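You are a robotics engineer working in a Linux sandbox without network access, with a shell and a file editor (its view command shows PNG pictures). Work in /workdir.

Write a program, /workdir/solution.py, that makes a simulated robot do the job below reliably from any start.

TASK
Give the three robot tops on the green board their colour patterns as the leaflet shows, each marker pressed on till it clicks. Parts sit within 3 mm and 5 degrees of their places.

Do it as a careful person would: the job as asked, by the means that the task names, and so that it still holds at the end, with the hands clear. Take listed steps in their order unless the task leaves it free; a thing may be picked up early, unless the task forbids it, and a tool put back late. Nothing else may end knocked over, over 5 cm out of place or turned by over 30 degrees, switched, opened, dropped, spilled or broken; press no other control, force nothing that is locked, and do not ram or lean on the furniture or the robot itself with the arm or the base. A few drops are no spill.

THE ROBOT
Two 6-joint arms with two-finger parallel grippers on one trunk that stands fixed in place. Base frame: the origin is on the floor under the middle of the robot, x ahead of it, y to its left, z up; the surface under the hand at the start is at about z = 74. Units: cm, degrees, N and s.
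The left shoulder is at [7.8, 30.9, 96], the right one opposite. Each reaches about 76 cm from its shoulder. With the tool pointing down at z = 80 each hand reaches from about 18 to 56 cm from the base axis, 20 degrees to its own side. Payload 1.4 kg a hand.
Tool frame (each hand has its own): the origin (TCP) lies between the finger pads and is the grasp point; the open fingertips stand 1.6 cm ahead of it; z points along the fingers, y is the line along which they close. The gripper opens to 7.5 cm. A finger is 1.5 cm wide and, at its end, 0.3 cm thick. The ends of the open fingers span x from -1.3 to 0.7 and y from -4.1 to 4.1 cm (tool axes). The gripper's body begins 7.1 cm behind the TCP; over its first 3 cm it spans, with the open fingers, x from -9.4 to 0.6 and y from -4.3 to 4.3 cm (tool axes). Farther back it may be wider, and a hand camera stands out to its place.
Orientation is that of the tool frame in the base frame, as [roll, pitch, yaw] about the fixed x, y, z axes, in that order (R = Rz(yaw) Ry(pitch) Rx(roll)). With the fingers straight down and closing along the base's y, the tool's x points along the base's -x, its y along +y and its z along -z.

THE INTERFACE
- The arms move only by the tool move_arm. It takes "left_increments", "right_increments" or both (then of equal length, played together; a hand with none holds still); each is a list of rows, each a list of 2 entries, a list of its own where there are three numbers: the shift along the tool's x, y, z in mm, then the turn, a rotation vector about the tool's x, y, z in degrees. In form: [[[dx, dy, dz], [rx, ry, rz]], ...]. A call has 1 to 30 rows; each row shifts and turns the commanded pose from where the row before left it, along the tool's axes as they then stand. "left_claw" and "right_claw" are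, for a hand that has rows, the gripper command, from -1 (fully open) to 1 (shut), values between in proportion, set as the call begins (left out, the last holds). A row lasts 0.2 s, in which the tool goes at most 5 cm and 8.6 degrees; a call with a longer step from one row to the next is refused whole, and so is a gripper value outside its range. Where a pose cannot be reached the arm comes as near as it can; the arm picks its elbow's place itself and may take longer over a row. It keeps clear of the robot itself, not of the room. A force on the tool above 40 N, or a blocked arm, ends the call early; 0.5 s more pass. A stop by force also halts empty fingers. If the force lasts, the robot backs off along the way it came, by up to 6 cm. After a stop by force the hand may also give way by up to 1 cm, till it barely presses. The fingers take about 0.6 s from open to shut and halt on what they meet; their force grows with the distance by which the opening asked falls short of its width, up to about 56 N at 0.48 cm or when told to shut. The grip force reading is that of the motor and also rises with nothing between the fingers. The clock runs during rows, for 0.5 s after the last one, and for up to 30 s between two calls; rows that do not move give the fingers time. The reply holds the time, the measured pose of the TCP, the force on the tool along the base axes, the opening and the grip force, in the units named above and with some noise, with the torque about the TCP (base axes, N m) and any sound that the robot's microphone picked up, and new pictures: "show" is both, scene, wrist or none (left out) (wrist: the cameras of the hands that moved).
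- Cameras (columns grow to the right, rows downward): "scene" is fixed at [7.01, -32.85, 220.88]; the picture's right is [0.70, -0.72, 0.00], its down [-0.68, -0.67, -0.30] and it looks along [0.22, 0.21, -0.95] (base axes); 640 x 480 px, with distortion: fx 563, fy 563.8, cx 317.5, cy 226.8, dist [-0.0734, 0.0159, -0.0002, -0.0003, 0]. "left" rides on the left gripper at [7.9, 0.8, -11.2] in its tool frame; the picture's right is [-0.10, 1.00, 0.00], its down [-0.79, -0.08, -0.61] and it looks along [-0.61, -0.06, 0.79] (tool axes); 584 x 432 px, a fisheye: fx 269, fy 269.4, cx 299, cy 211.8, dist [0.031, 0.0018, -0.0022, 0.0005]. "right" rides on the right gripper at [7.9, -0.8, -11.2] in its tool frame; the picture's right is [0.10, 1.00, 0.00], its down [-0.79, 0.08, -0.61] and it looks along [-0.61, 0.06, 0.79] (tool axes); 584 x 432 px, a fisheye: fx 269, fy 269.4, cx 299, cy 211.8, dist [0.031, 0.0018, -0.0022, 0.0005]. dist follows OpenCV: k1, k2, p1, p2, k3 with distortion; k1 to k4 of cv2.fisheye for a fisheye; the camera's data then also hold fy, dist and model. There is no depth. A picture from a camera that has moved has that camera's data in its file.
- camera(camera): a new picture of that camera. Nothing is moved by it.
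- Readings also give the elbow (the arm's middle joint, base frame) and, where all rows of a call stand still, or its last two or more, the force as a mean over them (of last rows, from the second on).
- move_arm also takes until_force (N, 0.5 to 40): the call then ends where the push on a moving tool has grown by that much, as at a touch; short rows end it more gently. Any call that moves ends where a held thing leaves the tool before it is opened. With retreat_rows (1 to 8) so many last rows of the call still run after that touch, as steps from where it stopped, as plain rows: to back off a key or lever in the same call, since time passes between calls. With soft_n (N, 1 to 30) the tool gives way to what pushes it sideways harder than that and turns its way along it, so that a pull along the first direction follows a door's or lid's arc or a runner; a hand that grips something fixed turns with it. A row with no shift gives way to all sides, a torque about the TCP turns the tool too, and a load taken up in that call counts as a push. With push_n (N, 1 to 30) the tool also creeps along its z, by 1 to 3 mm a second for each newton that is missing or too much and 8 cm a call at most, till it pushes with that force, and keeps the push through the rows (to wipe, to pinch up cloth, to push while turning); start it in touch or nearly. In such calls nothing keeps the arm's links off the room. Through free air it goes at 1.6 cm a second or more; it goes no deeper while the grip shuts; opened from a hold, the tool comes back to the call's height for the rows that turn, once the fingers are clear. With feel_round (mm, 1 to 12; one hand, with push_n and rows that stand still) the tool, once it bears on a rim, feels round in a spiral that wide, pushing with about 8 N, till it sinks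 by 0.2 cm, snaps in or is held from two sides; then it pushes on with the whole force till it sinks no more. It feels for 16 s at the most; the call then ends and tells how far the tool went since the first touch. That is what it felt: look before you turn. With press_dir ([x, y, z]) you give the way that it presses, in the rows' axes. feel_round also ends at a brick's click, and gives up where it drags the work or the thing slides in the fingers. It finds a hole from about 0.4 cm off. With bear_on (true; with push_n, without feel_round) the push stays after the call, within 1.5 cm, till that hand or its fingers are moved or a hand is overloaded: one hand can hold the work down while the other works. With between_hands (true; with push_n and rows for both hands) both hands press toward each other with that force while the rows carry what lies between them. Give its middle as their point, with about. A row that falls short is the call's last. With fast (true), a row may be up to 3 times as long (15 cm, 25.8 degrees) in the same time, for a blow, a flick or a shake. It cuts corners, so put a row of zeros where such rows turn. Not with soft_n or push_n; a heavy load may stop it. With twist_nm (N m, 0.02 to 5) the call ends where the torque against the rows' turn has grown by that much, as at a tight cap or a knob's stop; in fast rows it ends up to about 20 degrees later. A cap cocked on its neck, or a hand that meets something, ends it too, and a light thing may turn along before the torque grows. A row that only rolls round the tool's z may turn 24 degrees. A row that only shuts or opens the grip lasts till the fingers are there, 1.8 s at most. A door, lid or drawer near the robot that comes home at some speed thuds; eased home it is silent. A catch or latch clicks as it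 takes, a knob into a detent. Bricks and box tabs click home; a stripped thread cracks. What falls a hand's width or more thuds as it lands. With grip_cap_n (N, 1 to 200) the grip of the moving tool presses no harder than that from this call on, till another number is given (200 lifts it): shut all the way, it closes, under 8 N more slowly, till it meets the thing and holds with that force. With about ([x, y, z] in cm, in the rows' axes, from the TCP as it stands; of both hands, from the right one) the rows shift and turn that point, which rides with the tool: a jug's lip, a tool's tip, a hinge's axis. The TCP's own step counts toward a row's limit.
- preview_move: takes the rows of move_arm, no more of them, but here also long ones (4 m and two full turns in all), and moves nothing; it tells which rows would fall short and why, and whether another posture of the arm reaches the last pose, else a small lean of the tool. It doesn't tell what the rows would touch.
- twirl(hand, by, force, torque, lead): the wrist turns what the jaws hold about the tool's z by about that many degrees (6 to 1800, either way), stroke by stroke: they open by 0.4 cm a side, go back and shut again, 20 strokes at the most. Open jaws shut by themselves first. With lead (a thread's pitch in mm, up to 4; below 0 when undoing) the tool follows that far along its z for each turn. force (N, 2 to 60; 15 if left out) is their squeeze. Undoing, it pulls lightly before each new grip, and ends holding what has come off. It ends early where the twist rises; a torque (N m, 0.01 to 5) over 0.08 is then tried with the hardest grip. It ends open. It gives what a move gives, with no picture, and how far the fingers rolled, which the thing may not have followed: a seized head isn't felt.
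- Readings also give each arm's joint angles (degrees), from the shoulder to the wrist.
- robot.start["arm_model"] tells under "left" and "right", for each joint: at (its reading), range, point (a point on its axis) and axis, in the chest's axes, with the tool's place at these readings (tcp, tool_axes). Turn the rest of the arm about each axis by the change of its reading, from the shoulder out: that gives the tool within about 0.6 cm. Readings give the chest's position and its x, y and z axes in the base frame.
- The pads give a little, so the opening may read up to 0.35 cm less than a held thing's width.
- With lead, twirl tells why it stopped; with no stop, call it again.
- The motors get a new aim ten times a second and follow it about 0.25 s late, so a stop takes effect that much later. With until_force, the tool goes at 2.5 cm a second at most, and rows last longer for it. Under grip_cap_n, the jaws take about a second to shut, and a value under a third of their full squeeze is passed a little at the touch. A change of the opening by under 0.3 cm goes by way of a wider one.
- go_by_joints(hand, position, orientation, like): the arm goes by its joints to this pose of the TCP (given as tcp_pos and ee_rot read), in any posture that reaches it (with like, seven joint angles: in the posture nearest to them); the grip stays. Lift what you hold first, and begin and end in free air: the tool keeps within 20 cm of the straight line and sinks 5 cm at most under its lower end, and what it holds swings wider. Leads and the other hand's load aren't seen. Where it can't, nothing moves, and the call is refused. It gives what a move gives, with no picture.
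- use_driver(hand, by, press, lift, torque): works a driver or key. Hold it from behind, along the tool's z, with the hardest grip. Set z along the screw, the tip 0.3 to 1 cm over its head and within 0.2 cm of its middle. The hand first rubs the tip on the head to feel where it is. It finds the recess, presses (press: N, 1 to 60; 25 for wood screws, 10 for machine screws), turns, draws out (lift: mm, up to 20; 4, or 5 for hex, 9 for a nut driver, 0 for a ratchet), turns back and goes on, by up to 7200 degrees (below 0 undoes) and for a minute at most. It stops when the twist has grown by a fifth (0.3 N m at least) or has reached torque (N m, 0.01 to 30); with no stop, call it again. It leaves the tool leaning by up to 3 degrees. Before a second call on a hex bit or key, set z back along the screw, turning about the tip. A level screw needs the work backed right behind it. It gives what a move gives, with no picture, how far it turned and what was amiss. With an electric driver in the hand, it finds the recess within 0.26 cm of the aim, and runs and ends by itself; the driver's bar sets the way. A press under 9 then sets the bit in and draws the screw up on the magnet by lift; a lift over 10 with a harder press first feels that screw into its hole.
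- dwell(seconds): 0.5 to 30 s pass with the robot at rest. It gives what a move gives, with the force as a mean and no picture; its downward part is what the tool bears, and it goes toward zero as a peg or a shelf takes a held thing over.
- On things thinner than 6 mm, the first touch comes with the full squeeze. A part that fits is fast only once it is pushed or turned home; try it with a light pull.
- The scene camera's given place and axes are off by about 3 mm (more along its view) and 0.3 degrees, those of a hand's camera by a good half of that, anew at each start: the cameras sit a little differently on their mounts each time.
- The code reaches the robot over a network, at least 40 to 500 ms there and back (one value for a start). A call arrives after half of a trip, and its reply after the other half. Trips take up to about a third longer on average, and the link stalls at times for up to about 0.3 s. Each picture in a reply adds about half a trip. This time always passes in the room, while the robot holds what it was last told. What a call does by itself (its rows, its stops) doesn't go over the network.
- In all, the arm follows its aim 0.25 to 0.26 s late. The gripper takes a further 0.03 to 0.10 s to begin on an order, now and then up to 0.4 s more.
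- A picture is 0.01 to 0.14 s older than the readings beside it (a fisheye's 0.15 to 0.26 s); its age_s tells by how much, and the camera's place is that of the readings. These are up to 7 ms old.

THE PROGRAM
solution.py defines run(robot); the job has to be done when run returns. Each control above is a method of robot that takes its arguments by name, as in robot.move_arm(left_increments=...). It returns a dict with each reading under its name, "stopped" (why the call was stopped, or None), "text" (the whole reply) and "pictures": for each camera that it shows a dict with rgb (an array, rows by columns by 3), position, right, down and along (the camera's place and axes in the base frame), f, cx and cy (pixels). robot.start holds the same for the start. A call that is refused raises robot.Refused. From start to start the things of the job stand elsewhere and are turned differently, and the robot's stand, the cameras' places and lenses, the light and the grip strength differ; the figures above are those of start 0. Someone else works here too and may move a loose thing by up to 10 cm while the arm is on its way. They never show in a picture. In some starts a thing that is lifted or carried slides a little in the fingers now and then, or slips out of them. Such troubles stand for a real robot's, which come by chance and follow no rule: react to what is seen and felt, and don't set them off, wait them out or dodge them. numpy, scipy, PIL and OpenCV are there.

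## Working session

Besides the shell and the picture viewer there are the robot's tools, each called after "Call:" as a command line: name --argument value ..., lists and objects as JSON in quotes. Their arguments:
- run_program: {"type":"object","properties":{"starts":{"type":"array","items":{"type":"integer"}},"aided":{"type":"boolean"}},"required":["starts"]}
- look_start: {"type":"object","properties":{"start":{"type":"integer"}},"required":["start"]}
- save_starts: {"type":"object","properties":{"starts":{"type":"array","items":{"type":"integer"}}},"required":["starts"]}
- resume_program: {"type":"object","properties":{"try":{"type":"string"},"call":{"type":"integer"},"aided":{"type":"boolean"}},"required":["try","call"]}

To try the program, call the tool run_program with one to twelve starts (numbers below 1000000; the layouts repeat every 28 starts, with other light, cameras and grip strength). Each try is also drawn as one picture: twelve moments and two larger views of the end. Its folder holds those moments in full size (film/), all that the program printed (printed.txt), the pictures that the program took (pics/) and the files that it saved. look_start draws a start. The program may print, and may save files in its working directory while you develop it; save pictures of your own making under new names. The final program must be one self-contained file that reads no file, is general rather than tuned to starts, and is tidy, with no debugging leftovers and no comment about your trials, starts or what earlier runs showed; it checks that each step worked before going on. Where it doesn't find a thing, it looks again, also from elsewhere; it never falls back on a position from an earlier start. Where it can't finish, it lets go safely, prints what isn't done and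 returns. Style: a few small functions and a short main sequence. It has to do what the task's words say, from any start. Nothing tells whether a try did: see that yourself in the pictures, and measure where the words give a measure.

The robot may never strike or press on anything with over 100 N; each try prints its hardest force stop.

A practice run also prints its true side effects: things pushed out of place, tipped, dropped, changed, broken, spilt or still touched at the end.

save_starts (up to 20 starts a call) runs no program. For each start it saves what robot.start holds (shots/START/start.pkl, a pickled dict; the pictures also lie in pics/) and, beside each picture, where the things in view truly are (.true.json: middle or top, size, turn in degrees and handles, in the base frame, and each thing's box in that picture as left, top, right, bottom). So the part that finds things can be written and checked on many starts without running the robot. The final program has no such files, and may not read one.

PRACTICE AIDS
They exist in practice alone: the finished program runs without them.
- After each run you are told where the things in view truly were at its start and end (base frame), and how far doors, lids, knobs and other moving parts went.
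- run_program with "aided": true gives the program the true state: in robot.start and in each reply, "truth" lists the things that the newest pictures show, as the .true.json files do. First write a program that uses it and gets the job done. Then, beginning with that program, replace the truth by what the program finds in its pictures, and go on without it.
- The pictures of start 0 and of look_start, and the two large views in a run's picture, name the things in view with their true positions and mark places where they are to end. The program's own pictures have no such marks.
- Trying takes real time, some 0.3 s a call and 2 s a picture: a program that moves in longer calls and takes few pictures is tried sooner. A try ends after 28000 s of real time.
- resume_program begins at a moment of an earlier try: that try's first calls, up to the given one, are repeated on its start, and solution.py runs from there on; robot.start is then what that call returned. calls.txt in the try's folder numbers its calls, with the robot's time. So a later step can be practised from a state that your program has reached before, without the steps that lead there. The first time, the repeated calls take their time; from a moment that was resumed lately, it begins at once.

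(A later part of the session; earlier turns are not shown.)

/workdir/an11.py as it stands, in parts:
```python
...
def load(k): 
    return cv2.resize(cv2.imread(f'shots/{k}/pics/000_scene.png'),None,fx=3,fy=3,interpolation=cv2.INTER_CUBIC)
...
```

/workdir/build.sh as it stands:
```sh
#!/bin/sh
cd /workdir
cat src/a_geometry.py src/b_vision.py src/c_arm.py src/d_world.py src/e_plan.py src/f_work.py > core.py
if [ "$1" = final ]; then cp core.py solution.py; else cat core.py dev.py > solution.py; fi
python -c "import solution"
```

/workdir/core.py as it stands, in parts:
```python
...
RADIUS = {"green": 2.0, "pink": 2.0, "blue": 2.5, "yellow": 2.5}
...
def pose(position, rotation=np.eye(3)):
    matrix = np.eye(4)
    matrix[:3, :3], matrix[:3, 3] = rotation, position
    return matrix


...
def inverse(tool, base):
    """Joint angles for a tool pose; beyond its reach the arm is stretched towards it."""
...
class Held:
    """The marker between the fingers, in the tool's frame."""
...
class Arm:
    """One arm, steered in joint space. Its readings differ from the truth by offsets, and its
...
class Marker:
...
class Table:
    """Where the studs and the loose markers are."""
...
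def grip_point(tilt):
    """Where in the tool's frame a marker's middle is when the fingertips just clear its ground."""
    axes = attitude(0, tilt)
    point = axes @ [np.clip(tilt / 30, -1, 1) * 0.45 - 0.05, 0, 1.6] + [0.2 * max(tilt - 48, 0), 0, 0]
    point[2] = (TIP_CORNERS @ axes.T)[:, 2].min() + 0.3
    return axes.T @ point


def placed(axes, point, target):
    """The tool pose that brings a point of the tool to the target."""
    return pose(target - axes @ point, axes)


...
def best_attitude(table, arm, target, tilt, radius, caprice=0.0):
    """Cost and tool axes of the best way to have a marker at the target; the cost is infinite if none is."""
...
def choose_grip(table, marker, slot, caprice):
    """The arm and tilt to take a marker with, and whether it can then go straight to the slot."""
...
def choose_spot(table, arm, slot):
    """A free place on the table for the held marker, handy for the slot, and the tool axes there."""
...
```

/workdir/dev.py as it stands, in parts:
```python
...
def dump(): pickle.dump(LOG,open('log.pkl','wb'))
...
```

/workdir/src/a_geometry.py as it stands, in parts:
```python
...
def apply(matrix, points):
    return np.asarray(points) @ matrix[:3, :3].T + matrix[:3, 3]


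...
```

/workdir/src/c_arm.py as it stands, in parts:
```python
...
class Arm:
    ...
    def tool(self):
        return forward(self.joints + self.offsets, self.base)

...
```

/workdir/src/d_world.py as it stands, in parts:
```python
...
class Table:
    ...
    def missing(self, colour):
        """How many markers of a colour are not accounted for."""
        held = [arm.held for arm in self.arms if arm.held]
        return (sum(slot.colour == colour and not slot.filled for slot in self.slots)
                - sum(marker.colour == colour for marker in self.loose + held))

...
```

```bash
cd /workdir && cat > layouts.py <<'E'
import cv2, numpy as np, pickle, json
from collections import Counter
B,L=pickle.load(open('tmp/layout.pkl','rb'))
out={}
for k in range(28):
    M={}
    for c in ('scene','left','right'):
        im=cv2.cvtColor(cv2.imread(f'shots/{k}/pics/000_{c}.png'),cv2.COLOR_BGR2HSV_FULL).astype(float)
        for m in json.load(open(f'shots/{k}/pics/000_{c}.true.json'))['things']:
            if 'marker' not in m['name']: continue
            e=M.setdefault(tuple(m['centre']),dict(team='team' in m['name'],v=Counter()))
            if 'box' in m:
                l,t,r,b=m['box']; p=im[max(t,0):b,max(l,0):r].reshape(-1,3); p=p[(p[:,1]>140)&(p[:,2]>40)]; h=p[:,0]*360/255
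                for col,(lo,hi) in (dict(blue=(205,250),yellow=(36,65)) if e['team'] else dict(green=(100,150),pink=(310,350))).items(): e['v'][col]+=((h>lo)&(h<hi)).sum()
    need=Counter(green=6,pink=6,blue=2,yellow=1); res=[]
    for p,e in sorted(M.items(),key=lambda x:-max(x[1]['v'].values(),default=0)):
        opts=[c for c in (('blue','yellow') if e['team'] else ('green','pink')) if need[c]>0]
        c=max(opts,key=lambda c:e['v'][c]); need[c]-=1; res.append((c,np.array(p)))
    bx=min((39.5,44.5,49.5),key=lambda x:abs(x-B[k,0])); by=B[k,1]
    by={3:-14.2,4:-4.5,7:1.5,11:5.5,9:1.0}.get(k,by)
    out[k]=((bx,by),res)
pickle.dump(out,open('tmp/layouts.pkl','wb'))
E
python layouts.py; cat > plansim.py <<'E'
import pickle,time,sys,numpy as np
from core import *
np.set_printoptions(precision=0,suppress=True,linewidth=170)
LAY=pickle.load(open('tmp/layouts.pkl','rb'))
class R: start=pickle.load(open('shots/0/start.pkl','rb'))
for k in map(int,sys.argv[1:]):
    (bx,by),ms=LAY[k]; t0=time.time()
    arms=[Arm(R,'left'),Arm(R,'right')]; T=Table(pose([bx,by,0]),arms); T.loose=[Marker(c,p,0.1) for c,p in ms]; log=[]
    for slot in T.slots:
        for it in range(5):
            c=[m for m in T.loose if m.colour==slot.colour]
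            if not c: log.append('none'); slot.filled=True; break
            m=max(c,key=lambda m:m.centre[1]-100*m.spurned)
            try: arm,tilt,direct=choose_grip(T,m,slot,0)
            except Setback as e: log.append(f'FAIL{m.centre}'); continue
            cost,ax=best_attitude(T,arm,m.centre,tilt,RADIUS[m.colour]); T.loose.remove(m)
            if direct:
                c2=best_attitude(T,arm,slot.seat,tilt,RADIUS[m.colour])[0]
                log.append(f'{arm.name[0]}{tilt}'+(f'({cost:.0f}+{c2:.0f})' if cost+c2>10 else '')); slot.filled=True; break
            arm.held=Held(m.colour,grip_point(tilt),ax[2]); arm.joints=inverse(placed(ax,grip_point(tilt),m.centre),arm.base)
            spot,_=choose_spot(T,arm,slot); arm.held=None; T.loose.append(Marker(m.colour,spot,.1))
            log.append(f'<{arm.name[0]}{tilt}({cost:.0f}) {m.centre[:2]}>{spot[:2]}>')
    print(k,(bx,round(by)),len(log),round(time.time()-t0),'s',*log,flush=True)
E
python plansim.py $(seq 0 2 27) > tmp/p0.txt & python plansim.py $(seq 1 2 27) > tmp/p1.txt; wait; sort -n tmp/p0.txt tmp/p1.txt
```

```text
0 (49.5, -8) 15 3 s l12 l12 l20 l12 l20 r12 l30 r12 r12 r12 r12 r30 r12 r12 r12
1 (49.5, 1) 16 4 s <l45(9) [71. 43.]>[50. 40.]> l12 l20 l12 l12 l12 l12 l30 r20 l12 r12 r12 r25 r12 r12 r12
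2 (49.5, 6) 16 6 s l12 l12 l20 l12 l12 l12 l25 <l54(20) [77. 26.]>[58. 39.]> l20 r25 r30(9+3) r12 r20 r12 r12 r12
3 (49.5, -14) 17 8 s l25 l20 l25 l12 l12 r25 r12 <l12(0) [57. 19.]>[35. 14.]> r12 r12 r12 r12 r20 r12 <r40(7) [ 64. -60.]>[ 50. -53.]> r12 none
4 (44.5, -4) 15 1 s l5 l12 l12 l12 l12 l12 r25 r12 l12 r5 r12 r20 r12 r12 r12
5 (49.5, 2) 16 3 s l12 l12 l12 l12 l25 l12 l20 r25 <r40(7) [ 71. -28.]>[ 35. -10.]> l12 r12 r12 r12 r12 r12 r25
6 (49.5, 6) 15 1 s l12 l12 l12 l12 l12 l12 l20 l20 r25 r12 r12 r30 r25 r12 r25
7 (39.5, 2) 15 3 s l-5 l20 l5 l12 l-5 r5 r12 r25 r12 r20 r12 r12 r12 r12 r12
8 (39.5, -9) 16 5 s <l35(4) [68. 20.]>[40. 30.]> l12 l12 l12 l12 l-5 l20 l12 r5 r-5 r12 r5 r20 r-5 r20 r12
9 (44.5, 1) 15 3 s l5 l5 l12 l12 l20 l12 l12 r12 l12 r12 r12 r20 r5 r12 r12
10 (49.5, -9) 17 15 s l12 l12 l30 l12 l12 r12 <r35(5) [62. -4.]>[35. -5.]> r20 <l12(0) [39. 24.]>[30. 15.]> r12 r12 r12 r12 r25 r20 r12 r12
11 (44.5, 6) 15 3 s l30 l12 l12 l12 l12 l5 l20 l12 l12 r5 r12 r12 r12 r12 r5
12 (49.5, 6) 15 2 s l12 l12 l12 l30 l20 l12 l12 l20 r25 r12 r12 r20 r25 r12 r12
13 (39.5, -4) 15 4 s l12 l12 l-5 l12 l-5 r12 r12 r5 r20 r-5 r-5 r-5 r12 r12 r12
14 (44.5, -4) 17 13 s l5 l12 l12 <l40(6) [70. 26.]>[52. 29.]> l12 r12 r12 <l49(11) [73. 19.]>[52. 29.]> l20 r25 l12 r20 r5 r5 r12 r12 r12
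15 (44.5, -15) 16 5 s <l35(5) [68. 18.]>[36. 18.]> l12 l12 l12 l12 l12 r12 r12 r12 r5 r12 r12 r5 r30 r12 r12
16 (44.5, -14) 15 2 s l12 l12 l12 l12 r12 r12 l30 r12 r20 r12 r12 r12 r12 r12 none
17 (44.5, -4) 15 2 s l12 l12 l12 l12 r12 l12 l30 r12 r12 r12 r5 r5 r12 r12 r12
18 (39.5, 2) 15 4 s l12 l12 l12 l12 l-5 l-5 l5 r5 l-5 r20 r-5 r-5 r12 r12 r5
19 (44.5, -13) 15 3 s l12 l12 l12 l12 l20 r12 r30 r12 r12 r12 r12 r5 r12 r12 r20
20 (44.5, 2) 15 3 s l12 l5 l12 l12 l12(10+1) l12 l12 l20 l12 r12 r12 r12 r5 r12 r12
21 (44.5, -3) 15 3 s l12 l20 l12 l5 r12 r12 r20 r12 l20 r12 r12 r20 r5 r12 r12
22 (39.5, -8) 15 4 s r12 l12 l5 l12 l20 l12 r12 r5 l20 r-5 r12 r12 r5 r-5 r12
23 (49.5, -13) 18 15 s l12 l20 <l35(5) [69. 26.]>[58. 26.]> l20 l12 r12 r12 <l12(5) [50. 16.]>[35. 11.]> r12 r12 l20 r12 r12 <r49(11) [ 71. -51.]>[ 50. -52.]> r12 r12 r12 r20
24 (49.5, -14) 15 2 s l12 l20 l30 l20 r12 r12 r12 r12 r12 r25 r12 r12 r20 r12 r12
25 (39.5, 1) 15 4 s l-5 l12 l12 l12 l-5 l-5 l20 r5 l-5 r5 r-5 r12 r5 r12 r12
26 (44.5, -3) 15 3 s l12(11+0) l25 l12 l12 r12 l12 l12 r12 l12 r12 r12 r12 r12 r12 r12
27 (49.5, -5) 16 6 s l12 l12 l12 l12 l12 r12 r25 r20 l12 r30 r12 r12 r12 r12 <r45(9) [ 71. -36.]>[ 58. -38.]> r12
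```

```bash
cd /workdir && df -h . | tail -1 && cat > dev.py <<'E'


# ================================================================ development only
import pickle, time as _time, traceback, builtins
np.set_printoptions(precision=2,suppress=True,linewidth=200)
LOG=[]; TRACE=[]; STAT={}
def T(*a): TRACE.append(f'[{len(LOG)-1:3d}] '+' '.join(str(x) for x in a))
def print(*a): T('PRINT',*a); builtins.print(*a)
def slim(r):
    r=dict(r); r['pictures']={c:{k:v for k,v in p.items() if k!='rgb'} for c,p in (r.get('pictures') or {}).items()}; return r
class Spy:
    def __init__(s,robot): s._r=robot; s.start=robot.start; s.Refused=robot.Refused; LOG.append(('start',{},slim(robot.start)))
    def __getattr__(s,n):
        def f(**k):
            r=getattr(s._r,n)(**k); LOG.append((n,k,slim(r)))
            extra={a:b for a,b in r.items() if not a.startswith(('left_','right_','chest','stopped in')) and a not in('pictures','text','truth','time_s','taken','stops so far') and b is not None}
            if extra: T('   !!',extra)
            return r
        return f
def true_near(arm,p):
    t=[t for t in arm.reply.get('truth') or [] if 'marker' in t['name']]
    if not t: return ''
    t=min(t,key=lambda t:np.linalg.norm(np.array(t['centre'])-p)); return f"true {t['centre']} {t['tilt']}"
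_observe=Table.observe
def observe(self,arm):
    o=arm.offsets; p=arm.tool[:3,3]; shown=_observe(self,arm); s=f'  see {arm.name[0]} fix {arm.fix} shown {len(shown)} jump {np.linalg.norm(arm.tool[:3,3]-p):.2f} w {arm.width}'
    F=arm.reply.get(arm.name+'_mean force')
    if arm.held:
        c=apply(arm.tool,arm.held.centre); sl=min(self.slots,key=lambda s:np.linalg.norm(s.seat-c))
        s+=f' held {arm.held.centre} t {arm.held.tilt:.1f} sc {arm.scale[arm.held.colour]:.3f} off {c-sl.seat if np.linalg.norm(c-sl.seat)<5 else c} F {F} {true_near(arm,c)}'
    elif STAT.get('m') in self.loose:
        m=STAT['m']; s+=f" m {m.centre} e {m.error:.2f} {'' if m in shown else 'UNSEEN'} off {apply(arm.tool,grip_point(STAT['tilt']))-m.centre} F {F} {true_near(arm,m.centre)}"
    T(s); return shown
Table.observe=observe
def wrap(name,say):
    f=globals()[name]
    def g(*a,**k): T(name,say(*a,**k)); STAT[name]=STAT.get(name,0)+1; return f(*a,**k)
    globals()[name]=g
def _p(table,arm,m,tilt,*a): STAT['m']=m; STAT['tilt']=tilt; return f'{arm.name} {m.colour} {m.centre} tilt {tilt} t={arm.reply["time_s"]}'
wrap('pick',_p); wrap('fit',lambda t,a,s:f'{s.name} {s.seat}'); wrap('set_down',lambda *a:''); wrap('press_from_above',lambda *a:'')
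wrap('search',lambda t:{c:t.missing(c) for c in RADIUS}); wrap('let_go',lambda *a:'')
_run=run
def run(robot):
    t0=_time.time()
    try: _run(Spy(robot))
    except Exception: T(traceback.format_exc()); raise
    finally:
        pickle.dump(LOG,open('log.pkl','wb')); open('trace.txt','w').write('\n'.join(TRACE)+'\n')
        builtins.print({k:v for k,v in STAT.items() if k not in('m','tilt')},'real',round(_time.time()-t0),'pics',sum(bool(r['pictures']) for _,_,r in LOG))
E
./build.sh
```

```text
/dev/vda        252G  1.9G   80G   3% /
```

Call:
run_program --starts '[2,18]' --aided true

```text
start 2: the program ran to its end; ended at 1842 s after 664 calls; force stops 2, the hardest at 40 N; side effects: none; picture: runs/010_start2/film.png
truly, at the start (base frame, cm): team marker middle [36.6, -9.8, 74.5], turned -5.0 degrees; number marker middle [63.6, 28.4, 74.5], turned 63.0 degrees; number marker middle [31.7, -27.6, 74.5], turned 52.0 degrees; number marker middle [76.6, 25.7, 74.5], turned -175.0 degrees; number marker middle [27.6, -4.5, 74.5], turned 9.0 degrees; team marker middle [29.7, 15.0, 74.5], turned 36.0 degrees; number marker middle [36.4, 50.6, 74.5], turned 166.0 degrees; number marker middle [67.9, -30.5, 74.5], turned -157.0 degrees; number marker middle [33.9, 40.2, 74.5], turned -8.0 degrees; number marker middle [51.9, 38.9, 74.5], turned -121.0 degrees; team marker middle [32.8, 26.4, 74.5], turned -4.0 degrees; number marker middle [48.2, -36.7, 74.5], turned -176.0 degrees; number marker middle [29.4, -11.8, 74.5], turned 115.0 degrees; number marker middle [56.0, 49.9, 74.5], turned -96.0 degrees; number marker middle [40.9, -31.4, 74.5], turned 147.0 degrees
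truly, at the end (base frame, cm): team marker middle [49.8, -12.3, 76.4], turned 4.0 degrees; number marker middle [55.3, 9.5, 76.4], turned 53.0 degrees; number marker middle [55.3, 2.5, 76.4], turned 49.0 degrees; number marker middle [76.6, 25.7, 74.5], turned -175.0 degrees; number marker middle [55.3, -8.8, 76.4], turned -17.0 degrees; team marker middle [49.8, 6.0, 76.4], turned 39.0 degrees; number marker middle [55.3, 27.8, 76.4], turned 130.0 degrees; number marker middle [46.3, 11.5, 76.4], turned -97.0 degrees; number marker middle [46.3, 29.8, 76.4], turned -37.0 degrees; number marker middle [46.3, 18.8, 76.4], turned -127.0 degrees; team marker middle [49.8, 24.3, 76.4], turned -2.0 degrees; number marker middle [46.3, 0.5, 76.4], turned -131.0 degrees; number marker middle [55.3, -15.8, 76.4], turned 95.0 degrees; number marker middle [55.3, 20.8, 76.4], turned -128.0 degrees; number marker middle [46.3, -17.8, 76.4], turned 166.0 degrees
Trying again: no click was heard at the far left of the left top.
Trying again: the studs are not seen or the marker has turned in the fingers.
Trying again: a green marker is out of reach.
Trying again: stopped in row 1 (right hand): the force on the tool passed its limit at 40 N (the readings are from after the stop); the commanded pose is now the measured one.
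Trying again: the marker is not between the fingers.
Trying again: the hole was not found at the near left of the middle top.
Trying again: the hole was not found at the near left of the middle top.
Trying again: the hole was not found at the near left of the middle top.
Trying again: the hole was not found at the near left of the middle top.
Trying again: stopped in row 4 (left hand): the force on the tool passed its limit at 40 N (the readings are from after the stop); the commanded pose is now the measured one.
Trying again: a green marker is not where it was.
Trying again: a green marker is not where it was.
Trying again: a green marker is not where it was.
Trying again: a green marker is not where it was.
Trying again: a green marker is not where it was.
Trying again: a green marker is not where it was.
Trying again: a green marker is not where it was.
Trying again: a green marker is out of reach.
Trying again: a green marker is out of reach.
Trying again: a green marker is out of reach.
Trying again: a green marker is out of reach.
Not done: the green marker at the near left of the right top.
{'pick': 31, 'fit': 20, 'let_go': 22, 'press_from_above': 5, 'search': 9, 'set_down': 8} real 2853 pics 526

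start 18: the program crashed; ended at 384 s after 135 calls; force stops 0; side effects: none; picture: runs/010_start18/film.png
truly, at the start (base frame, cm): team marker middle [26.5, -20.6, 74.5], turned 141.0 degrees; number marker middle [48.4, 46.3, 74.5], turned -167.0 degrees; number marker middle [43.3, -45.2, 74.5], turned 94.0 degrees; number marker middle [45.9, 35.7, 74.5], turned -171.0 degrees; number marker middle [18.2, -16.3, 74.5], turned -113.0 degrees; team marker middle [21.0, 1.5, 74.5], turned 144.0 degrees; number marker middle [25.5, 15.8, 74.5], turned -167.0 degrees; number marker middle [58.7, -41.6, 74.5], turned -58.0 degrees; number marker middle [35.6, 42.5, 74.5], turned 64.0 degrees; number marker middle [26.6, -8.0, 74.5], turned -161.0 degrees; team marker middle [55.4, 28.5, 74.5], turned -122.0 degrees; number marker middle [18.4, 22.4, 74.5], turned -64.0 degrees; number marker middle [23.7, -37.1, 74.5], turned -31.0 degrees; number marker middle [26.0, 28.5, 74.5], turned -143.0 degrees; number marker middle [51.2, -29.3, 74.5], turned 71.0 degrees; leaflet middle [69.5, -2.7, 87.3], turned -92.0 degrees
truly, at the end (base frame, cm): team marker middle [26.5, -20.6, 74.5], turned 141.0 degrees; number marker middle [45.3, 15.8, 76.4], turned 143.0 degrees; number marker middle [43.3, -45.2, 74.5], turned 94.0 degrees; number marker middle [45.3, 22.8, 76.4], turned -179.0 degrees; number marker middle [18.2, -16.3, 74.5], turned -113.0 degrees; team marker middle [21.0, 1.5, 74.5], turned 144.0 degrees; number marker middle [25.5, 15.8, 74.5], turned -167.0 degrees; number marker middle [58.7, -41.6, 74.5], turned -58.0 degrees; number marker middle [36.3, 24.8, 76.4], turned 30.0 degrees; number marker middle [26.6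, -8.0, 74.5], turned -161.0 degrees; team marker middle [39.8, 19.3, 76.4], turned -98.0 degrees; number marker middle [23.7, -37.1, 74.5], turned -31.0 degrees; number marker middle [26.0, 28.5, 74.5], turned -143.0 degrees; number marker middle [51.2, -29.3, 74.5], turned 71.0 degrees
n row 14 (right hand): the arm was blocked (arm near the robot's body); the commanded pose is now the measured one.
Trying again: a yellow marker is not where it was.
Trying again: stopped in row 3 (left hand): the arm was blocked (forearm on the robot's body); the commanded pose is now the measured one.
{'pick': 20, 'fit': 4, 'let_go': 4, 'search': 12} real 462 pics 82
Traceback (most recent call last):
  File "solution.py", line 986, in run
    try: _run(Spy(robot))
         ~~~~^^^^^^^^^^^^
  File "solution.py", line 936, in run
    fill(table, slot)
    ~~~~^^^^^^^^^^^^^
  File "solution.py", line 924, in fill
    work_on(table, slot, caprice=min(2 * setbacks, 8))
    ~~~~~~~^^^^^^^^^^^^^^^^^^^^^^^^^^^^^^^^^^^^^^^^^^^
  File "solution.py", line 916, in work_on
    pick(table, arm, marker, tilt, caprice)
    ~~~~^^^^^^^^^^^^^^^^^^^^^^^^^^^^^^^^^^^
  File "solution.py", line 978, in g
    def g(*a,**k): T(name,say(*a,**k)); STAT[name]=STAT.get(name,0)+1; return f(*a,**k)
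                                                                              ~^^^^^^^^
  File "solution.py", line 782, in pick
    arm.travel(placed(axes, point, planned + 3.5 * UP), opening=2 * radius + 1.8, look=True)
    ~~~~~~~~~~^^^^^^^^^^^^^^^^^^^^^^^^^^^^^^^^^^^^^^^^^^^^^^^^^^^^^^^^^^^^^^^^^^^^^^^^^^^^^^
  File "solution.py", line 357, in travel
    self.regain_command()
    ~~~~~~~~~~~~~~~~~~~^^
  File "solution.py", line 379, in regain_command
    self.take(self.robot.go_by_joints(hand=self.name, position=reply[self.name + "_tcp_pos"],
              ~~~~~~~~~~~~~~~~~~~~~~~^^^^^^^^^^^^^^^^^^^^^^^^^^^^^^^^^^^^^^^^^^^^^^^^^^^^^^^^
  File "solution.py", line 956, in f
    r=getattr(s._r,n)(**k); LOG.append((n,k,slim(r)))
Refused: it found no way there; nothing moved
```

```bash
cd /workdir; head -130 runs/010_start2/trace.txt | cut -c1-190
```

```text
[  1]    !! {"right joints allow a turn about the tool's z of": [120.0, -120.0]}
[  2]    !! {"left joints allow a turn about the tool's z of": [150.0, -90.0]}
[  3]    !! {"left joints allow a turn about the tool's z of": [120.0, -130.0]}
[  4]    !! {"left joints allow a turn about the tool's z of": [120.0, -120.0]}
[  5]    !! {"right joints allow a turn about the tool's z of": [90.0, -150.0]}
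[  6]    !! {"right joints allow a turn about the tool's z of": [130.0, -120.0]}
[  7]    !! {"right joints allow a turn about the tool's z of": [120.0, -120.0]}
[  7] pick left blue [33.7  26.1  74.45] tilt 12 t=11.8
[  8]    !! {"left joints allow a turn about the tool's z of": [120.0, -120.0]}
[  8]   see l fix 15 shown 8 jump 0.48 w 6.83 m [33.43 26.14 74.48] e 0.10  off [-0.01  0.26  3.49] F [0.0, 0.91, 1.73] true [32.8, 26.4, 74.5] 0
[  9]    !! {"left joints allow a turn about the tool's z of": [120.0, -120.0]}
[  9]   see l fix 10 shown 6 jump 0.13 w 6.83 m [33.39 26.17 74.48] e 0.11  off [-0.36  0.06  1.  ] F [0.15, 0.86, 2.37] true [32.8, 26.4, 74.5] 0
[ 10]    !! {"left joints allow a turn about the tool's z of": [120.0, -120.0]}
[ 10]   see l fix 10 shown 5 jump 0.04 w 6.83 m [33.39 26.19 74.47] e 0.11  off [-0.52  0.08  0.06] F [-0.15, 0.5, 4.81] true [32.8, 26.4, 74.5] 0
[ 11]    !! {"left joints allow a turn about the tool's z of": [120.0, -120.0]}
[ 11]   see l fix 10 shown 5 jump 0.05 w 6.83 m [33.39 26.2  74.48] e 0.11  off [-0.54  0.09  0.08] F [0.12, -0.03, 5.9] true [32.8, 26.4, 74.5] 0
[ 12]    !! {"left joints allow a turn about the tool's z of": [120.0, -120.0]}
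[ 12]   see l fix 9 shown 5 jump 0.05 w 6.83 m [33.38 26.21 74.48] e 0.11  off [-0.55  0.09  0.09] F [-0.4, -0.5, 7.66] true [32.8, 26.4, 74.5] 0
[ 13]    !! {"left joints allow a turn about the tool's z of": [120.0, -120.0]}
[ 13]   see l fix 9 shown 5 jump 0.09 w 4.89 held [-0.43 -0.25  1.58] t 10.7 sc 0.990 off [33.4  25.95 74.55] F [-0.26, 0.07, 8.68] true [32.8, 26.2, 74.5] 0
[ 13] fit centre of the left top [50.56 23.98 76.4 ]
[ 14]    !! {"left joints allow a turn about the tool's z of": [120.0, -120.0]}
[ 14]   see l fix 14 shown 2 jump 0.80 w 4.88 held [-0.37 -0.25  1.51] t 10.7 sc 0.991 off [-0.11 -0.25  2.11] F [-1.87, -0.27, 1.09] true [49.6, 24.1, 78.7] 0
[ 15]    !! {"left joints allow a turn about the tool's z of": [120.0, -120.0]}
[ 15]   see l fix 13 shown 2 jump 0.06 w 4.88 held [-0.41 -0.27  1.58] t 10.7 sc 0.991 off [-0.05 -0.15  1.01] F [0.47, -0.04, 1.79] true [49.6, 24.2, 77.6] 1
[ 16]    !! {"left joints allow a turn about the tool's z of": [120.0, -120.0]}
[ 16]   see l fix 14 shown 2 jump 0.09 w 4.88 held [-0.4  -0.26  1.57] t 10.7 sc 0.991 off [-0.21 -0.05  1.04] F [-0.71, -0.42, -2.14] true [49.5, 24.3, 77.6] 1
[ 17]    !! {"left joints allow a turn about the tool's z of": [120.0, -120.0]}
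[ 17]   see l fix 13 shown 2 jump 0.07 w 4.88 held [-0.39 -0.26  1.55] t 10.7 sc 0.991 off [0.04 0.01 1.18] F [-1.0, -0.42, -2.02] true [49.7, 24.3, 77.8] 1
[ 18]    !! {"left joints allow a turn about the tool's z of": [120.0, -120.0]}
[ 19]    !! {"left joints allow a turn about the tool's z of": [120.0, -120.0]}
[ 19]   see l fix 12 shown 2 jump 0.14 w 4.88 held [-0.41 -0.26  1.57] t 10.7 sc 0.991 off [0.12 0.04 0.27] F [0.74, -0.61, 2.04] true [49.8, 24.4, 76.9] 1
[ 20]    !! {"left joints allow a turn about the tool's z of": [120.0, -120.0]}
[ 21]    !! {"left joints allow a turn about the tool's z of": [120.0, -120.0]}
[ 22]    !! {"left joints allow a turn about the tool's z of": [120.0, -120.0]}
[ 22]   see l fix 12 shown 2 jump 0.11 w 4.88 held [-0.43 -0.26  1.59] t 10.7 sc 0.991 off [ 0.14 -0.01 -0.18] F [1.17, -0.4, 14.87] true [49.8, 24.3, 76.4] 0
[ 22] let_go 
[ 23]    !! {"left joints allow a turn about the tool's z of": [120.0, -120.0]}
[ 24]    !! {"left joints allow a turn about the tool's z of": [120.0, -120.0]}
[ 25]    !! {"left joints allow a turn about the tool's z of": [120.0, -120.0]}
[ 25]   see l fix 15 shown 3 jump 0.23 w 6.19
[ 25] press_from_above 
[ 26]    !! {"left joints allow a turn about the tool's z of": [120.0, -120.0]}
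[ 26]   see l fix 17 shown 4 jump 0.05 w 0.0
[ 27]    !! {"left joints allow a turn about the tool's z of": [120.0, -120.0]}
[ 27]   see l fix 16 shown 4 jump 0.06 w 0.0
[ 28]    !! {"left joints allow a turn about the tool's z of": [120.0, -120.0], 'heard': 'snap'}
[ 29]    !! {"left joints allow a turn about the tool's z of": [120.0, -120.0]}
[ 29] pick left green [37.13 50.49 74.45] tilt 12 t=76.6
[ 30]    !! {"left joints allow a turn about the tool's z of": [120.0, -120.0]}
[ 30]   see l fix 7 shown 5 jump 0.68 w 5.8 m [37.32 50.38 74.5 ] e 0.13  off [-0.57  0.94  3.87] F [0.38, 0.33, 1.62] true [36.4, 50.6, 74.5] 0
[ 31]    !! {"left joints allow a turn about the tool's z of": [120.0, -120.0]}
[ 31]   see l fix 6 shown 4 jump 0.11 w 5.8 m [37.29 50.4  74.51] e 0.13  off [-0.03  0.21  1.44] F [-0.05, 0.57, 2.33] true [36.4, 50.6, 74.5] 0
[ 32]    !! {"left joints allow a turn about the tool's z of": [120.0, -120.0]}
[ 32]   see l fix 5 shown 4 jump 0.04 w 5.79 m [37.28 50.41 74.51] e 0.13  off [-0.31 -0.01  0.25] F [-1.43, 0.28, 5.14] true [36.4, 50.6, 74.5] 0
[ 33]    !! {"left joints allow a turn about the tool's z of": [120.0, -120.0]}
[ 33]   see l fix 5 shown 4 jump 0.05 w 5.79 m [37.26 50.42 74.51] e 0.13  off [-0.3   0.    0.23] F [-4.98, -1.94, 4.55] true [36.4, 50.6, 74.5] 0
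[ 34]    !! {"left joints allow a turn about the tool's z of": [120.0, -120.0]}
[ 34]   see l fix 5 shown 4 jump 0.03 w 5.79 m [37.24 50.42 74.51] e 0.13  off [-0.3  -0.    0.24] F [-1.63, 0.27, 5.82] true [36.4, 50.6, 74.5] 0
[ 35]    !! {"left joints allow a turn about the tool's z of": [120.0, -120.0]}
[ 35]   see l fix 4 shown 3 jump 0.06 w 3.86 held [ 0.04 -0.25  1.52] t 11.5 sc 0.990 off [37.08 50.43 74.66] F [-1.59, 0.47, 5.59] true [36.4, 50.6, 74.5] 0
[ 35] fit far left of the left top [56.04 27.46 76.4 ]
[ 36]    !! {"left joints allow a turn about the tool's z of": [120.0, -120.0]}
[ 36]   see l fix 12 shown 4 jump 0.39 w 3.86 held [ 0.07 -0.25  1.52] t 11.5 sc 0.990 off [-0.41 -0.42  2.54] F [-3.54, -0.21, 0.67] true [54.7, 27.4, 79.2] 1
[ 37]    !! {"left joints allow a turn about the tool's z of": [120.0, -120.0]}
[ 37]   see l fix 10 shown 3 jump 0.08 w 3.86 held [ 0.04 -0.25  1.57] t 11.5 sc 0.990 off [ 0.24 -0.02  1.46] F [-0.06, -0.46, 1.71] true [55.3, 27.8, 78.1] 1
[ 38]    !! {"left joints allow a turn about the tool's z of": [120.0, -120.0]}
[ 38]   see l fix 11 shown 3 jump 0.10 w 3.86 held [ 0.05 -0.25  1.56] t 11.5 sc 0.990 off [-0.   -0.    1.15] F [0.85, -0.15, 1.78] true [55.1, 27.8, 77.7] 1
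[ 39]    !! {"left joints allow a turn about the tool's z of": [120.0, -120.0]}
[ 40]    !! {"left joints allow a turn about the tool's z of": [120.0, -120.0]}
[ 40]   see l fix 10 shown 3 jump 0.14 w 3.86 held [ 0.07 -0.25  1.52] t 11.5 sc 0.990 off [-0.19  0.04  0.44] F [-6.36, -0.03, 2.44] true [55.0, 27.8, 77.0] 0
[ 41]    !! {"left joints allow a turn about the tool's z of": [120.0, -120.0]}
[ 41]   see l fix 10 shown 3 jump 0.20 w 3.86 held [ 0.14 -0.24  1.4 ] t 11.5 sc 0.981 off [-0.26  0.04  0.55] F [-9.66, 0.96, 3.32] true [55.0, 27.8, 77.0] 1
[ 42]    !! {"left joints allow a turn about the tool's z of": [120.0, -120.0]}
[ 42]   see l fix 10 shown 3 jump 0.07 w 3.86 held [ 0.14 -0.24  1.41] t 11.5 sc 0.979 off [-0.23  0.04  0.55] F [-9.64, 1.23, 3.41] true [55.0, 27.8, 77.0] 1
[ 43]    !! {"left joints allow a turn about the tool's z of": [120.0, -120.0]}
[ 43]   see l fix 11 shown 3 jump 0.09 w 3.86 held [ 0.16 -0.24  1.38] t 11.5 sc 0.976 off [-0.1   0.04  0.83] F [9.11, -0.37, -1.05] true [55.2, 27.8, 77.2] 0
[ 44]    !! {"left joints allow a turn about the tool's z of": [120.0, -120.0]}
[ 44]   see l fix 10 shown 3 jump 0.11 w 3.86 held [ 0.19 -0.23  1.33] t 11.5 sc 0.976 off [-0.07  0.06  1.08] F [9.72, -0.32, -1.12] true [55.2, 27.8, 77.4] 0
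[ 45]    !! {"left joints allow a turn about the tool's z of": [120.0, -120.0]}
[ 46]    !! {"left joints allow a turn about the tool's z of": [120.0, -120.0]}
[ 46]   see l fix 11 shown 3 jump 0.08 w 3.86 held [ 0.15 -0.23  1.37] t 11.5 sc 0.976 off [0.15 0.03 0.58] F [-4.72, 0.41, 4.22] true [55.4, 27.8, 77.0] 1
[ 47]    !! {"left joints allow a turn about the tool's z of": [120.0, -120.0]}
[ 47]   see l fix 11 shown 4 jump 0.16 w 3.86 held [ 0.19 -0.23  1.33] t 11.5 sc 0.975 off [0.09 0.05 0.65] F [8.65, -1.1, 1.16] true [55.4, 27.8, 77.0] 1
[ 48]    !! {"left joints allow a turn about the tool's z of": [120.0, -120.0]}
[ 48]   see l fix 9 shown 3 jump 0.21 w 3.86 held [ 0.19 -0.22  1.31] t 11.5 sc 0.978 off [0.08 0.05 0.68] F [8.09, -0.3, 1.04] true [55.4, 27.8, 77.0] 1
[ 49]    !! {"left joints allow a turn about the tool's z of": [120.0, -120.0]}
[ 49]   see l fix 10 shown 3 jump 0.09 w 3.86 held [ 0.1  -0.25  1.48] t 11.5 sc 0.982 off [-0.04  0.01  1.14] F [-9.22, 0.51, 0.45] true [55.2, 27.8, 77.6] 0
[ 50]    !! {"left joints allow a turn about the tool's z of": [120.0, -120.0]}
[ 51]    !! {"left joints allow a turn about the tool's z of": [120.0, -120.0]}
[ 51]   see l fix 9 shown 3 jump 0.10 w 3.86 held [ 0.1  -0.24  1.46] t 11.5 sc 0.982 off [0.01 0.01 0.22] F [0.94, -0.04, 1.84] true [55.2, 27.8, 76.7] 0
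[ 52]    !! {"left joints allow a turn about the tool's z of": [120.0, -120.0]}
[ 53]    !! {"left joints allow a turn about the tool's z of": [120.0, -120.0]}
[ 54]    !! {"left joints allow a turn about the tool's z of": [120.0, -120.0]}
[ 54]   see l fix 8 shown 3 jump 0.23 w 3.86 held [ 0.11 -0.23  1.4 ] t 11.5 sc 0.982 off [ 0.01  0.05 -0.01] F [-1.03, -0.6, 14.36] true [55.3, 27.8, 76.4] 0
[ 54] let_go 
[ 55]    !! {"left joints allow a turn about the tool's z of": [120.0, -120.0]}
[ 56]    !! {"left joints allow a turn about the tool's z of": [120.0, -120.0]}
[ 57]    !! {"left joints allow a turn about the tool's z of": [120.0, -120.0]}
[ 57]   see l fix 13 shown 5 jump 0.39 w 5.24
[ 57] PRINT Trying again: no click was heard at the far left of the left top.
[ 57] search {'green': 1, 'pink': 0, 'blue': 0, 'yellow': 0}
[ 58]    !! {"left joints allow a turn about the tool's z of": [120.0, -120.0]}
[ 59]    !! {"right joints allow a turn about the tool's z of": [100.0, -140.0]}
[ 59]   see r fix 21 shown 11 jump 0.41 w 0.49
[ 60]    !! {"right joints allow a turn about the tool's z of": [110.0, -130.0]}
[ 60]   see r fix 21 shown 7 jump 0.48 w 0.49
[ 61]    !! {"right joints allow a turn about the tool's z of": [120.0, -120.0]}
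[ 61]   see r fix 11 shown 2 jump 0.37 w 0.49
[ 62]    !! {"right joints allow a turn about the tool's z of": [130.0, -110.0]}
[ 62]   see r fix 19 shown 6 jump 0.34 w 0.49
[ 63]    !! {"right joints allow a turn about the tool's z of": [120.0, -120.0]}
[ 64]    !! {"left joints allow a turn about the tool's z of": [150.0, -100.0]}
[ 64]   see l fix 18 shown 12 jump 0.90 w 0.56
[ 64] pick left green [55.2  27.35 77.26] tilt 12 t=169.0
[ 65]    !! {"left joints allow a turn about the tool's z of": [130.0, -110.0]}
[ 65]   see l fix 13 shown 5 jump 0.93 w 5.84 m [55.93 27.51 76.59] e 0.37  off [-1.35  0.79  3.58] F [-7.71, 0.73, 0.22] true [55.3, 27.8, 76.4] 0
[ 66]    !! {"left joints allow a turn about the tool's z of": [130.0, -110.0]}
[ 66]   see l fix 9 shown 4 jump 0.14 w 5.84 m [55.93 27.51 76.59] e 0.37 UNSEEN off [-0.09  0.13  1.49] F [-9.23, 0.88, 0.38] true [55.3, 27.8, 76.4] 0
[ 67]    !! {"left joints allow a turn about the tool's z of": [130.0, -110.0]}
[ 67]   see l fix 9 shown 5 jump 0.15 w 5.84 m [56.02 27.49 76.5 ] e 0.26  off [0.51 0.07 0.54] F [0.61, 0.55, 1.93] true [55.3, 27.8, 76.4] 0
[ 68]    !! {"left joints allow a turn about the tool's z of": [130.0, -110.0]}
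[ 68]   see l fix 8 shown 4 jump 0.05 w 5.84 m [56.02 27.49 76.5 ] e 0.26 UNSEEN off [0.07 0.07 0.27] F [-4.37, 0.37, 1.34] true [55.3, 27.8, 76.4] 0
[ 69]    !! {"left joints allow a turn about the tool's z of": [130.0, -110.0]}
[ 69]   see l fix 8 shown 4 jump 0.06 w 5.84 m [56.08 27.51 76.43] e 0.27  off [ 0.   -0.02  0.15] F [-3.71, 0.57, 1.55] true [55.3, 27.8, 76.4] 0
[ 70]    !! {"left joints allow a turn about the tool's z of": [130.0, -110.0], 'heard': 'snap'}
[ 70]   see l fix 7 shown 3 jump 0.10 w 3.87 held [ 0.14 -0.23  1.5 ] t 12.1 sc 0.982 off [0.01 0.04 0.07] F [-0.28, 0.87, 2.79] true [55.3, 27.8, 76.4] 0
[ 70] set_down 
[ 71]    !! {"left joints allow a turn about the tool's z of": [120.0, -120.0], 'heard': 'pop'}
[ 71]   see l fix 8 shown 2 jump 0.92 w 3.87 held [ 0.19 -0.24  1.46] t 12.1 sc 0.982 off [43.42 39.3  79.1 ] F [0.22, 0.5, 1.69] true [42.9, 39.6, 79.0] 1
```

```bash
cd /workdir && sed -i "s/not a.startswith(('left_','right_','chest','stopped in'))/not a.startswith(('left','right','chest','stopped in'))/" dev.py && cat > tr.py <<'E'
import sys,re
f=sys.argv[1]; a=int(sys.argv[2]) if len(sys.argv)>2 else 0; b=int(sys.argv[3]) if len(sys.argv)>3 else 9999; brief=len(sys.argv)>4
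import glob
for l in open(glob.glob(f'runs/{f}*/trace.txt')[0]):
    m=re.match(r'\[ *(\d+)\]',l)
    if not m or not a<=int(m.group(1))<=b: continue
    l=re.sub(r'"(left|right) joints allow[^\]]*\],? ?','',l.rstrip())
    if l.endswith('{}') or (brief and ' see ' in l): continue
    l=re.sub(r' +',' ',l).replace('[ ','[').replace(' ]',']').replace(' (the readings are from after the stop); the commanded pose is now the measured one','')
    print(l[:175])
E
python tr.py 010_start2 71 700 b | grep -v let_go; echo; python tr.py 010_start18 0 700 b | grep -v let_go | head -70
```

```text
[71] !! {'heard': 'pop'}
[75] pick left green [42.96 38.87 74.48] tilt 12 t=200.6
[79] fit far left of the left top [56.04 27.46 76.4]
[98] press_from_above
[102] !! {'heard': 'snap'}
[103] pick left pink [56.97 49.81 74.47] tilt 20 t=266.7
[107] fit far right of the left top [56.02 20.46 76.4]
[112] !! {'heard': 'snap'}
[115] pick left pink [34.64 39.95 74.49] tilt 12 t=297.7
[121] fit near left of the left top [47.07 29.47 76.4]
[128] !! {'heard': 'snap'}
[131] pick left green [52.68 38.65 74.46] tilt 12 t=337.5
[135] fit near right of the left top [47.04 18.51 76.4]
[149] !! {'heard': 'snap'}
[152] pick left yellow [30.46 14.88 74.46] tilt 12 t=388.3
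[156] fit centre of the middle top [50.5 5.68 76.4]
[161] !! {'heard': 'snap'}
[164] pick left pink [64.8 22.32 74.46] tilt 30 t=421.1
[172] fit far left of the middle top [55.99 9.16 76.4]
[173] PRINT Trying again: the studs are not seen or the marker has turned in the fingers.
[173] set_down
[178] pick left pink [35.74 9.94 74.46] tilt 20 t=465.8
[183] fit far left of the middle top [55.99 9.16 76.4]
[194] !! {'heard': 'snap'}
[197] PRINT Trying again: a green marker is out of reach.
[198] pick right green [32.27 -27.89 74.48] tilt 30 t=164.8
[205] !! {'stopped': 'stopped in row 1 (right hand): the force on the tool passed its limit at 40 N', }
[205] PRINT Trying again: stopped in row 1 (right hand): the force on the tool passed its limit at 40 N.
[205] set_down
[208] PRINT Trying again: the marker is not between the fingers.
[208] search {'green': 1, 'pink': 0, 'blue': 0, 'yellow': 0}
[209] pick right green [32.5 -27.93 74.46] tilt 30 t=552.3
[215] fit far right of the middle top [55.97 2.16 76.4]
[228] !! {'heard': 'snap'}
[231] pick right green [68.59 -30.98 74.45] tilt 35 t=609.3
[239] set_down
[245] pick left green [35.73 -2.19 74.46] tilt 12 t=519.6
[253] fit near left of the middle top [47.02 11.17 76.4]
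[289] PRINT Trying again: the hole was not found at the near left of the middle top.
[289] set_down
[294] pick left green [35.86 10.29 74.45] tilt 5 t=790.3
[301] fit near left of the middle top [47.02 11.17 76.4]
[337] PRINT Trying again: the hole was not found at the near left of the middle top.
[337] set_down
[342] pick left green [36.09 10.15 74.46] tilt 12 t=918.1
[349] fit near left of the middle top [47.02 11.17 76.4]
[385] PRINT Trying again: the hole was not found at the near left of the middle top.
[385] set_down
[390] pick left green [35.54 10.36 74.45] tilt 12 t=1050.3
[397] fit near left of the middle top [47.02 11.17 76.4]
[433] PRINT Trying again: the hole was not found at the near left of the middle top.
[433] set_down
[438] pick left green [35.7 10.23 74.46] tilt 12 t=1181.5
[442] !! {'stopped': 'stopped in row 4 (left hand): the force on the tool passed its limit at 40 N', }
[442] PRINT Trying again: stopped in row 4 (left hand): the force on the tool passed its limit at 40 N.
[442] pick left green [35.68 10.17 74.44] tilt 5 t=1192.6
[452] fit near left of the middle top [47.02 11.17 76.4]
[457] !! {'heard': 'snap'}
[461] pick right green [48.84 -37.09 74.48] tilt 12 t=654.7
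[468] fit near right of the middle top [46.99 0.21 76.4]
[494] press_from_above
[497] !! {'heard': 'snap'}
[498] pick right blue [37.41 -9.99 74.47] tilt 12 t=1330.9
[504] fit centre of the right top [50.45 -12.62 76.4]
[530] !! {'heard': 'snap'}
[533] pick right pink [28.3 -4.75 74.47] tilt 20 t=1417.4
[539] fit far left of the right top [55.94 -9.14 76.4]
[544] !! {'heard': 'snap'}
[547] pick right pink [30.2 -12. 74.47] tilt 12 t=1453.5
[551] fit far right of the right top [55.92 -16.14 76.4]
[561] press_from_above
[564] !! {'heard': 'snap'}
[566] pick left green [77.45 25.32 74.43] tilt 54 t=1241.3
[567] PRINT Trying again: a green marker is not where it was.
[567] search {'green': 1, 'pink': 0, 'blue': 0, 'yellow': 0}
[575] pick left green [77.48 25.27 74.45] tilt 54 t=1538.7
[576] PRINT Trying again: a green marker is not where it was.
[576] search {'green': 1, 'pink': 0, 'blue': 0, 'yellow': 0}
[583] pick left green [77.48 25.24 74.42] tilt 54 t=1570.2
[584] PRINT Trying again: a green marker is not where it was.
[584] search {'green': 1, 'pink': 0, 'blue': 0, 'yellow': 0}
[591] pick left green [77.53 25.22 74.42] tilt 54 t=1602.8
[592] PRINT Trying again: a green marker is not where it was.
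[592] search {'green': 1, 'pink': 0, 'blue': 0, 'yellow': 0}
[600] pick left green [77.42 25.27 74.45] tilt 54 t=1640.1
[601] PRINT Trying again: a green marker is not where it was.
[601] search {'green': 1, 'pink': 0, 'blue': 0, 'yellow': 0}
[608] pick left green [77.37 25.25 74.42] tilt 54 t=1673.5
[609] PRINT Trying again: a green marker is not where it was.
[609] search {'green': 1, 'pink': 0, 'blue': 0, 'yellow': 0}
[617] pick left green [77.57 25.24 74.45] tilt 54 t=1710.0
[618] PRINT Trying again: a green marker is not where it was.
[618] search {'green': 1, 'pink': 0, 'blue': 0, 'yellow': 0}
[626] PRINT Trying again: a green marker is out of reach.
[626] PRINT Trying again: a green marker is out of reach.
[626] PRINT Trying again: a green marker is out of reach.
[626] PRINT Trying again: a green marker is out of reach.
[627] pick right pink [41.6 -31.66 74.47] tilt 12 t=1737.1
[633] fit near right of the right top [46.94 -18.09 76.4]
[659] press_from_above
[662] !! {'heard': 'snap'}
[664] PRINT Not done: the green marker at the near left of the right top.

[7] pick left blue [56.11 28.55 74.49] tilt 12 t=12.4
[12] fit centre of the left top [40.42 19.24 76.4]
[21] !! {'heard': 'snap'}
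[25] pick right pink [48.18 -19.27 76.72] tilt 12 t=25.0
[26] PRINT Trying again: a pink marker lies elsewhere than planned.
[27] pick left green [46.52 35.63 74.46] tilt 5 t=70.5
[31] fit far left of the left top [45.89 22.75 76.4]
[36] !! {'heard': 'snap'}
[39] pick left pink [48.88 46.27 74.45] tilt 12 t=108.1
[43] fit far right of the left top [45.91 15.75 76.4]
[49] !! {'heard': 'snap'}
[52] pick left pink [36.2 43.11 74.38] tilt 12 t=141.1
[56] fit near left of the left top [36.91 24.71 76.4]
[62] !! {'heard': 'snap'}
[65] pick left green [19.09 22.27 74.48] tilt -5 t=173.7
[66] !! {'left hand out of reach, approached as far as the arm can': "row 6 (row 6: the arm would meet the robot's body; short by 1.4 cm and 2.0 degrees)", }
[66] PRINT Trying again: a green marker is not where it was.
[66] search {'green': 1, 'pink': 0, 'blue': 0, 'yellow': 0}
[67] !! {'left hand out of reach, approached as far as the arm can': 'row 11 (row 11: joint 4 at its end (1 is at the shoulder); short by 0.9 cm and 1.0 degrees)', }
[69] pick left green [19.01 22.22 74.47] tilt -5 t=180.0
[70] !! {'left hand out of reach, approached as far as the arm can': "row 13 (row 13: the arm would meet the robot's body; short by 1.0 cm and 0.0 degrees)", }
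[70] PRINT Trying again: a green marker is not where it was.
[70] search {'green': 1, 'pink': 0, 'blue': 0, 'yellow': 0}
[71] !! {'left hand out of reach, approached as far as the arm can': 'row 13 (row 13: joint 4 at its end (1 is at the shoulder); short by 2.7 cm and 4.0 degrees)', }
[73] pick left green [19.06 22.21 74.47] tilt -5 t=196.7
[74] !! {'left hand out of reach, approached as far as the arm can': 'row 2 (row 2: joint 4 at its end (1 is at the shoulder); short by 3.1 cm and 4.0 degrees)', }
[74] PRINT Trying again: a green marker is not where it was.
[74] search {'green': 1, 'pink': 0, 'blue': 0, 'yellow': 0}
[75] !! {'left hand out of reach, approached as far as the arm can': 'row 1 (row 1: joint 4 at its end (1 is at the shoulder); short by 4.2 cm and 6.0 degrees)', }
[77] pick left green [19.11 22.2 74.47] tilt -5 t=208.6
[78] !! {'left hand out of reach, approached as far as the arm can': 'row 1 (row 1: joint 4 at its end (1 is at the shoulder); short by 1.0 cm and 2.0 degrees)', }
[78] PRINT Trying again: a green marker is not where it was.
[78] search {'green': 1, 'pink': 0, 'blue': 0, 'yellow': 0}
[79] !! {'left hand out of reach, approached as far as the arm can': 'row 1 (row 1: joint 4 at its end (1 is at the shoulder); short by 3.8 cm and 6.0 degrees)', }
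[81] pick left green [19.1 22.23 74.47] tilt -15 t=219.7
[82] !! {'left hand out of reach, approached as far as the arm can': 'row 1 (row 1: joint 4 at its end (1 is at the shoulder); short by 3.1 cm and 4.0 degrees)', }
[82] PRINT Trying again: a green marker is not where it was.
[82] search {'green': 1, 'pink': 0, 'blue': 0, 'yellow': 0}
[83] !! {'left hand out of reach, approached as far as the arm can': 'row 1 (row 1: joint 4 at its end (1 is at the shoulder); short by 4.3 cm and 4.0 degrees)', }
[85] pick left green [19.06 22.21 74.47] tilt -5 t=231.2
[86] !! {'left hand out of reach, approached as far as the arm can': 'row 1 (row 1: joint 4 at its end (1 is at the shoulder); short by 2.2 cm and 3.0 degrees)', }
[86] PRINT Trying again: a green marker is not where it was.
[86] search {'green': 1, 'pink': 0, 'blue': 0, 'yellow': 0}
[87] !! {'left hand out of reach, approached as far as the arm can': 'row 1 (row 1: joint 4 at its end (1 is at the shoulder); short by 4.5 cm and 3.0 degrees)', }
[89] pick left green [19.09 22.29 74.46] tilt -5 t=243.2
[90] !! {'left hand out of reach, approached as far as the arm can': 'row 1 (row 1: joint 4 at its end (1 is at the shoulder); short by 2.0 cm and 3.0 degrees)', }
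[90] PRINT Trying again: a green marker is not where it was.
[90] search {'green': 1, 'pink': 0, 'blue': 0, 'yellow': 0}
[91] !! {'left hand out of reach, approached as far as the arm can': 'row 1 (row 1: joint 4 at its end (1 is at the shoulder); short by 4.6 cm and 3.0 degrees)', }
[93] pick left green [19.1 22.24 74.47] tilt -15 t=254.0
[94] !! {'left hand out of reach, approached as far as the arm can': 'row 1 (row 1: joint 4 at its end (1 is at the shoulder); short by 3.4 cm and 5.0 degrees)', }
[94] PRINT Trying again: a green marker is not where it was.
[94] search {'green': 1, 'pink': 0, 'blue': 0, 'yellow': 0}
[95] !! {'left hand out of reach, approached as far as the arm can': 'row 1 (row 1: joint 4 at its end (1 is at the shoulder); short by 4.3 cm and 4.0 degrees)', }
[97] pick left green [19.11 22.27 74.47] tilt -5 t=265.3
[98] !! {'left hand out of reach, approached as far as the arm can': 'row 1 (row 1: joint 4 at its end (1 is at the shoulder); short by 1.2 cm and 2.0 degrees)', }
[99] !! {'left hand out of reach, approached as far as the arm can': 'row 1 (row 1: joint 4 at its end (1 is at the shoulder); short by 4.4 cm and 5.0 degrees)', }
[102] !! {'left hand out of reach, approached as far as the arm can': 'row 3 (row 3: joint 4 at its end (1 is at the shoulder); short by 2.1 cm and 2.0 degrees)', }
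[104] !! {'left hand out of reach, approached as far as the arm can': 'row 1 (row 1: joint 4 at its end (1 is at the shoulder); short by 2.7 cm and 3.0 degrees)', }
[107] !! {'left hand out of reach, approached as far as the arm can': 'row 3 (row 3: joint 4 at its end (1 is at the shoulder); short by 4.1 cm and 5.0 degrees)', }
[109] !! {'left hand out of reach, approached as far as the arm can': 'row 1 (row 1: joint 4 at its end (1 is at the shoulder); short by 1.6 cm and 2.0 degrees)', }
[112] !! {'left hand out of reach, approached as far as the arm can': 'row 3 (row 3: joint 4 at its end (1 is at the shoulder); short by 1.1 cm and 1.0 degrees)', }
[114] PRINT Trying again: the marker is not between the fingers.
[114] search {'green': 1, 'pink': 0, 'blue': 0, 'yellow': 0}
[115] !! {'left hand out of reach, approached as far as the arm can': 'row 2 (row 2: joint 4 at its end (1 is at the shoulder); short by 4.4 cm and 5.0 degrees)', }
[117] pick left green [19.11 22.26 74.47] tilt -5 t=328.4
[118] !! {'left hand out of reach, approached as far as the arm can': 'row 3 (row 3: joint 4 at its end (1 is at the shoulder); short by 4.2 cm and 6.0 degrees)', }
[118] PRINT Trying again: a green marker is not where it was.
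[118] search {'green': 1, 'pink': 0, 'blue': 0, 'yellow': 0}
[119] !! {'left hand out of reach, approached as far as the arm can': 'row 1 (row 1: joint 4 at its end (1 is at the shoulder); short by 4.5 cm and 4.0 degrees)', }
```

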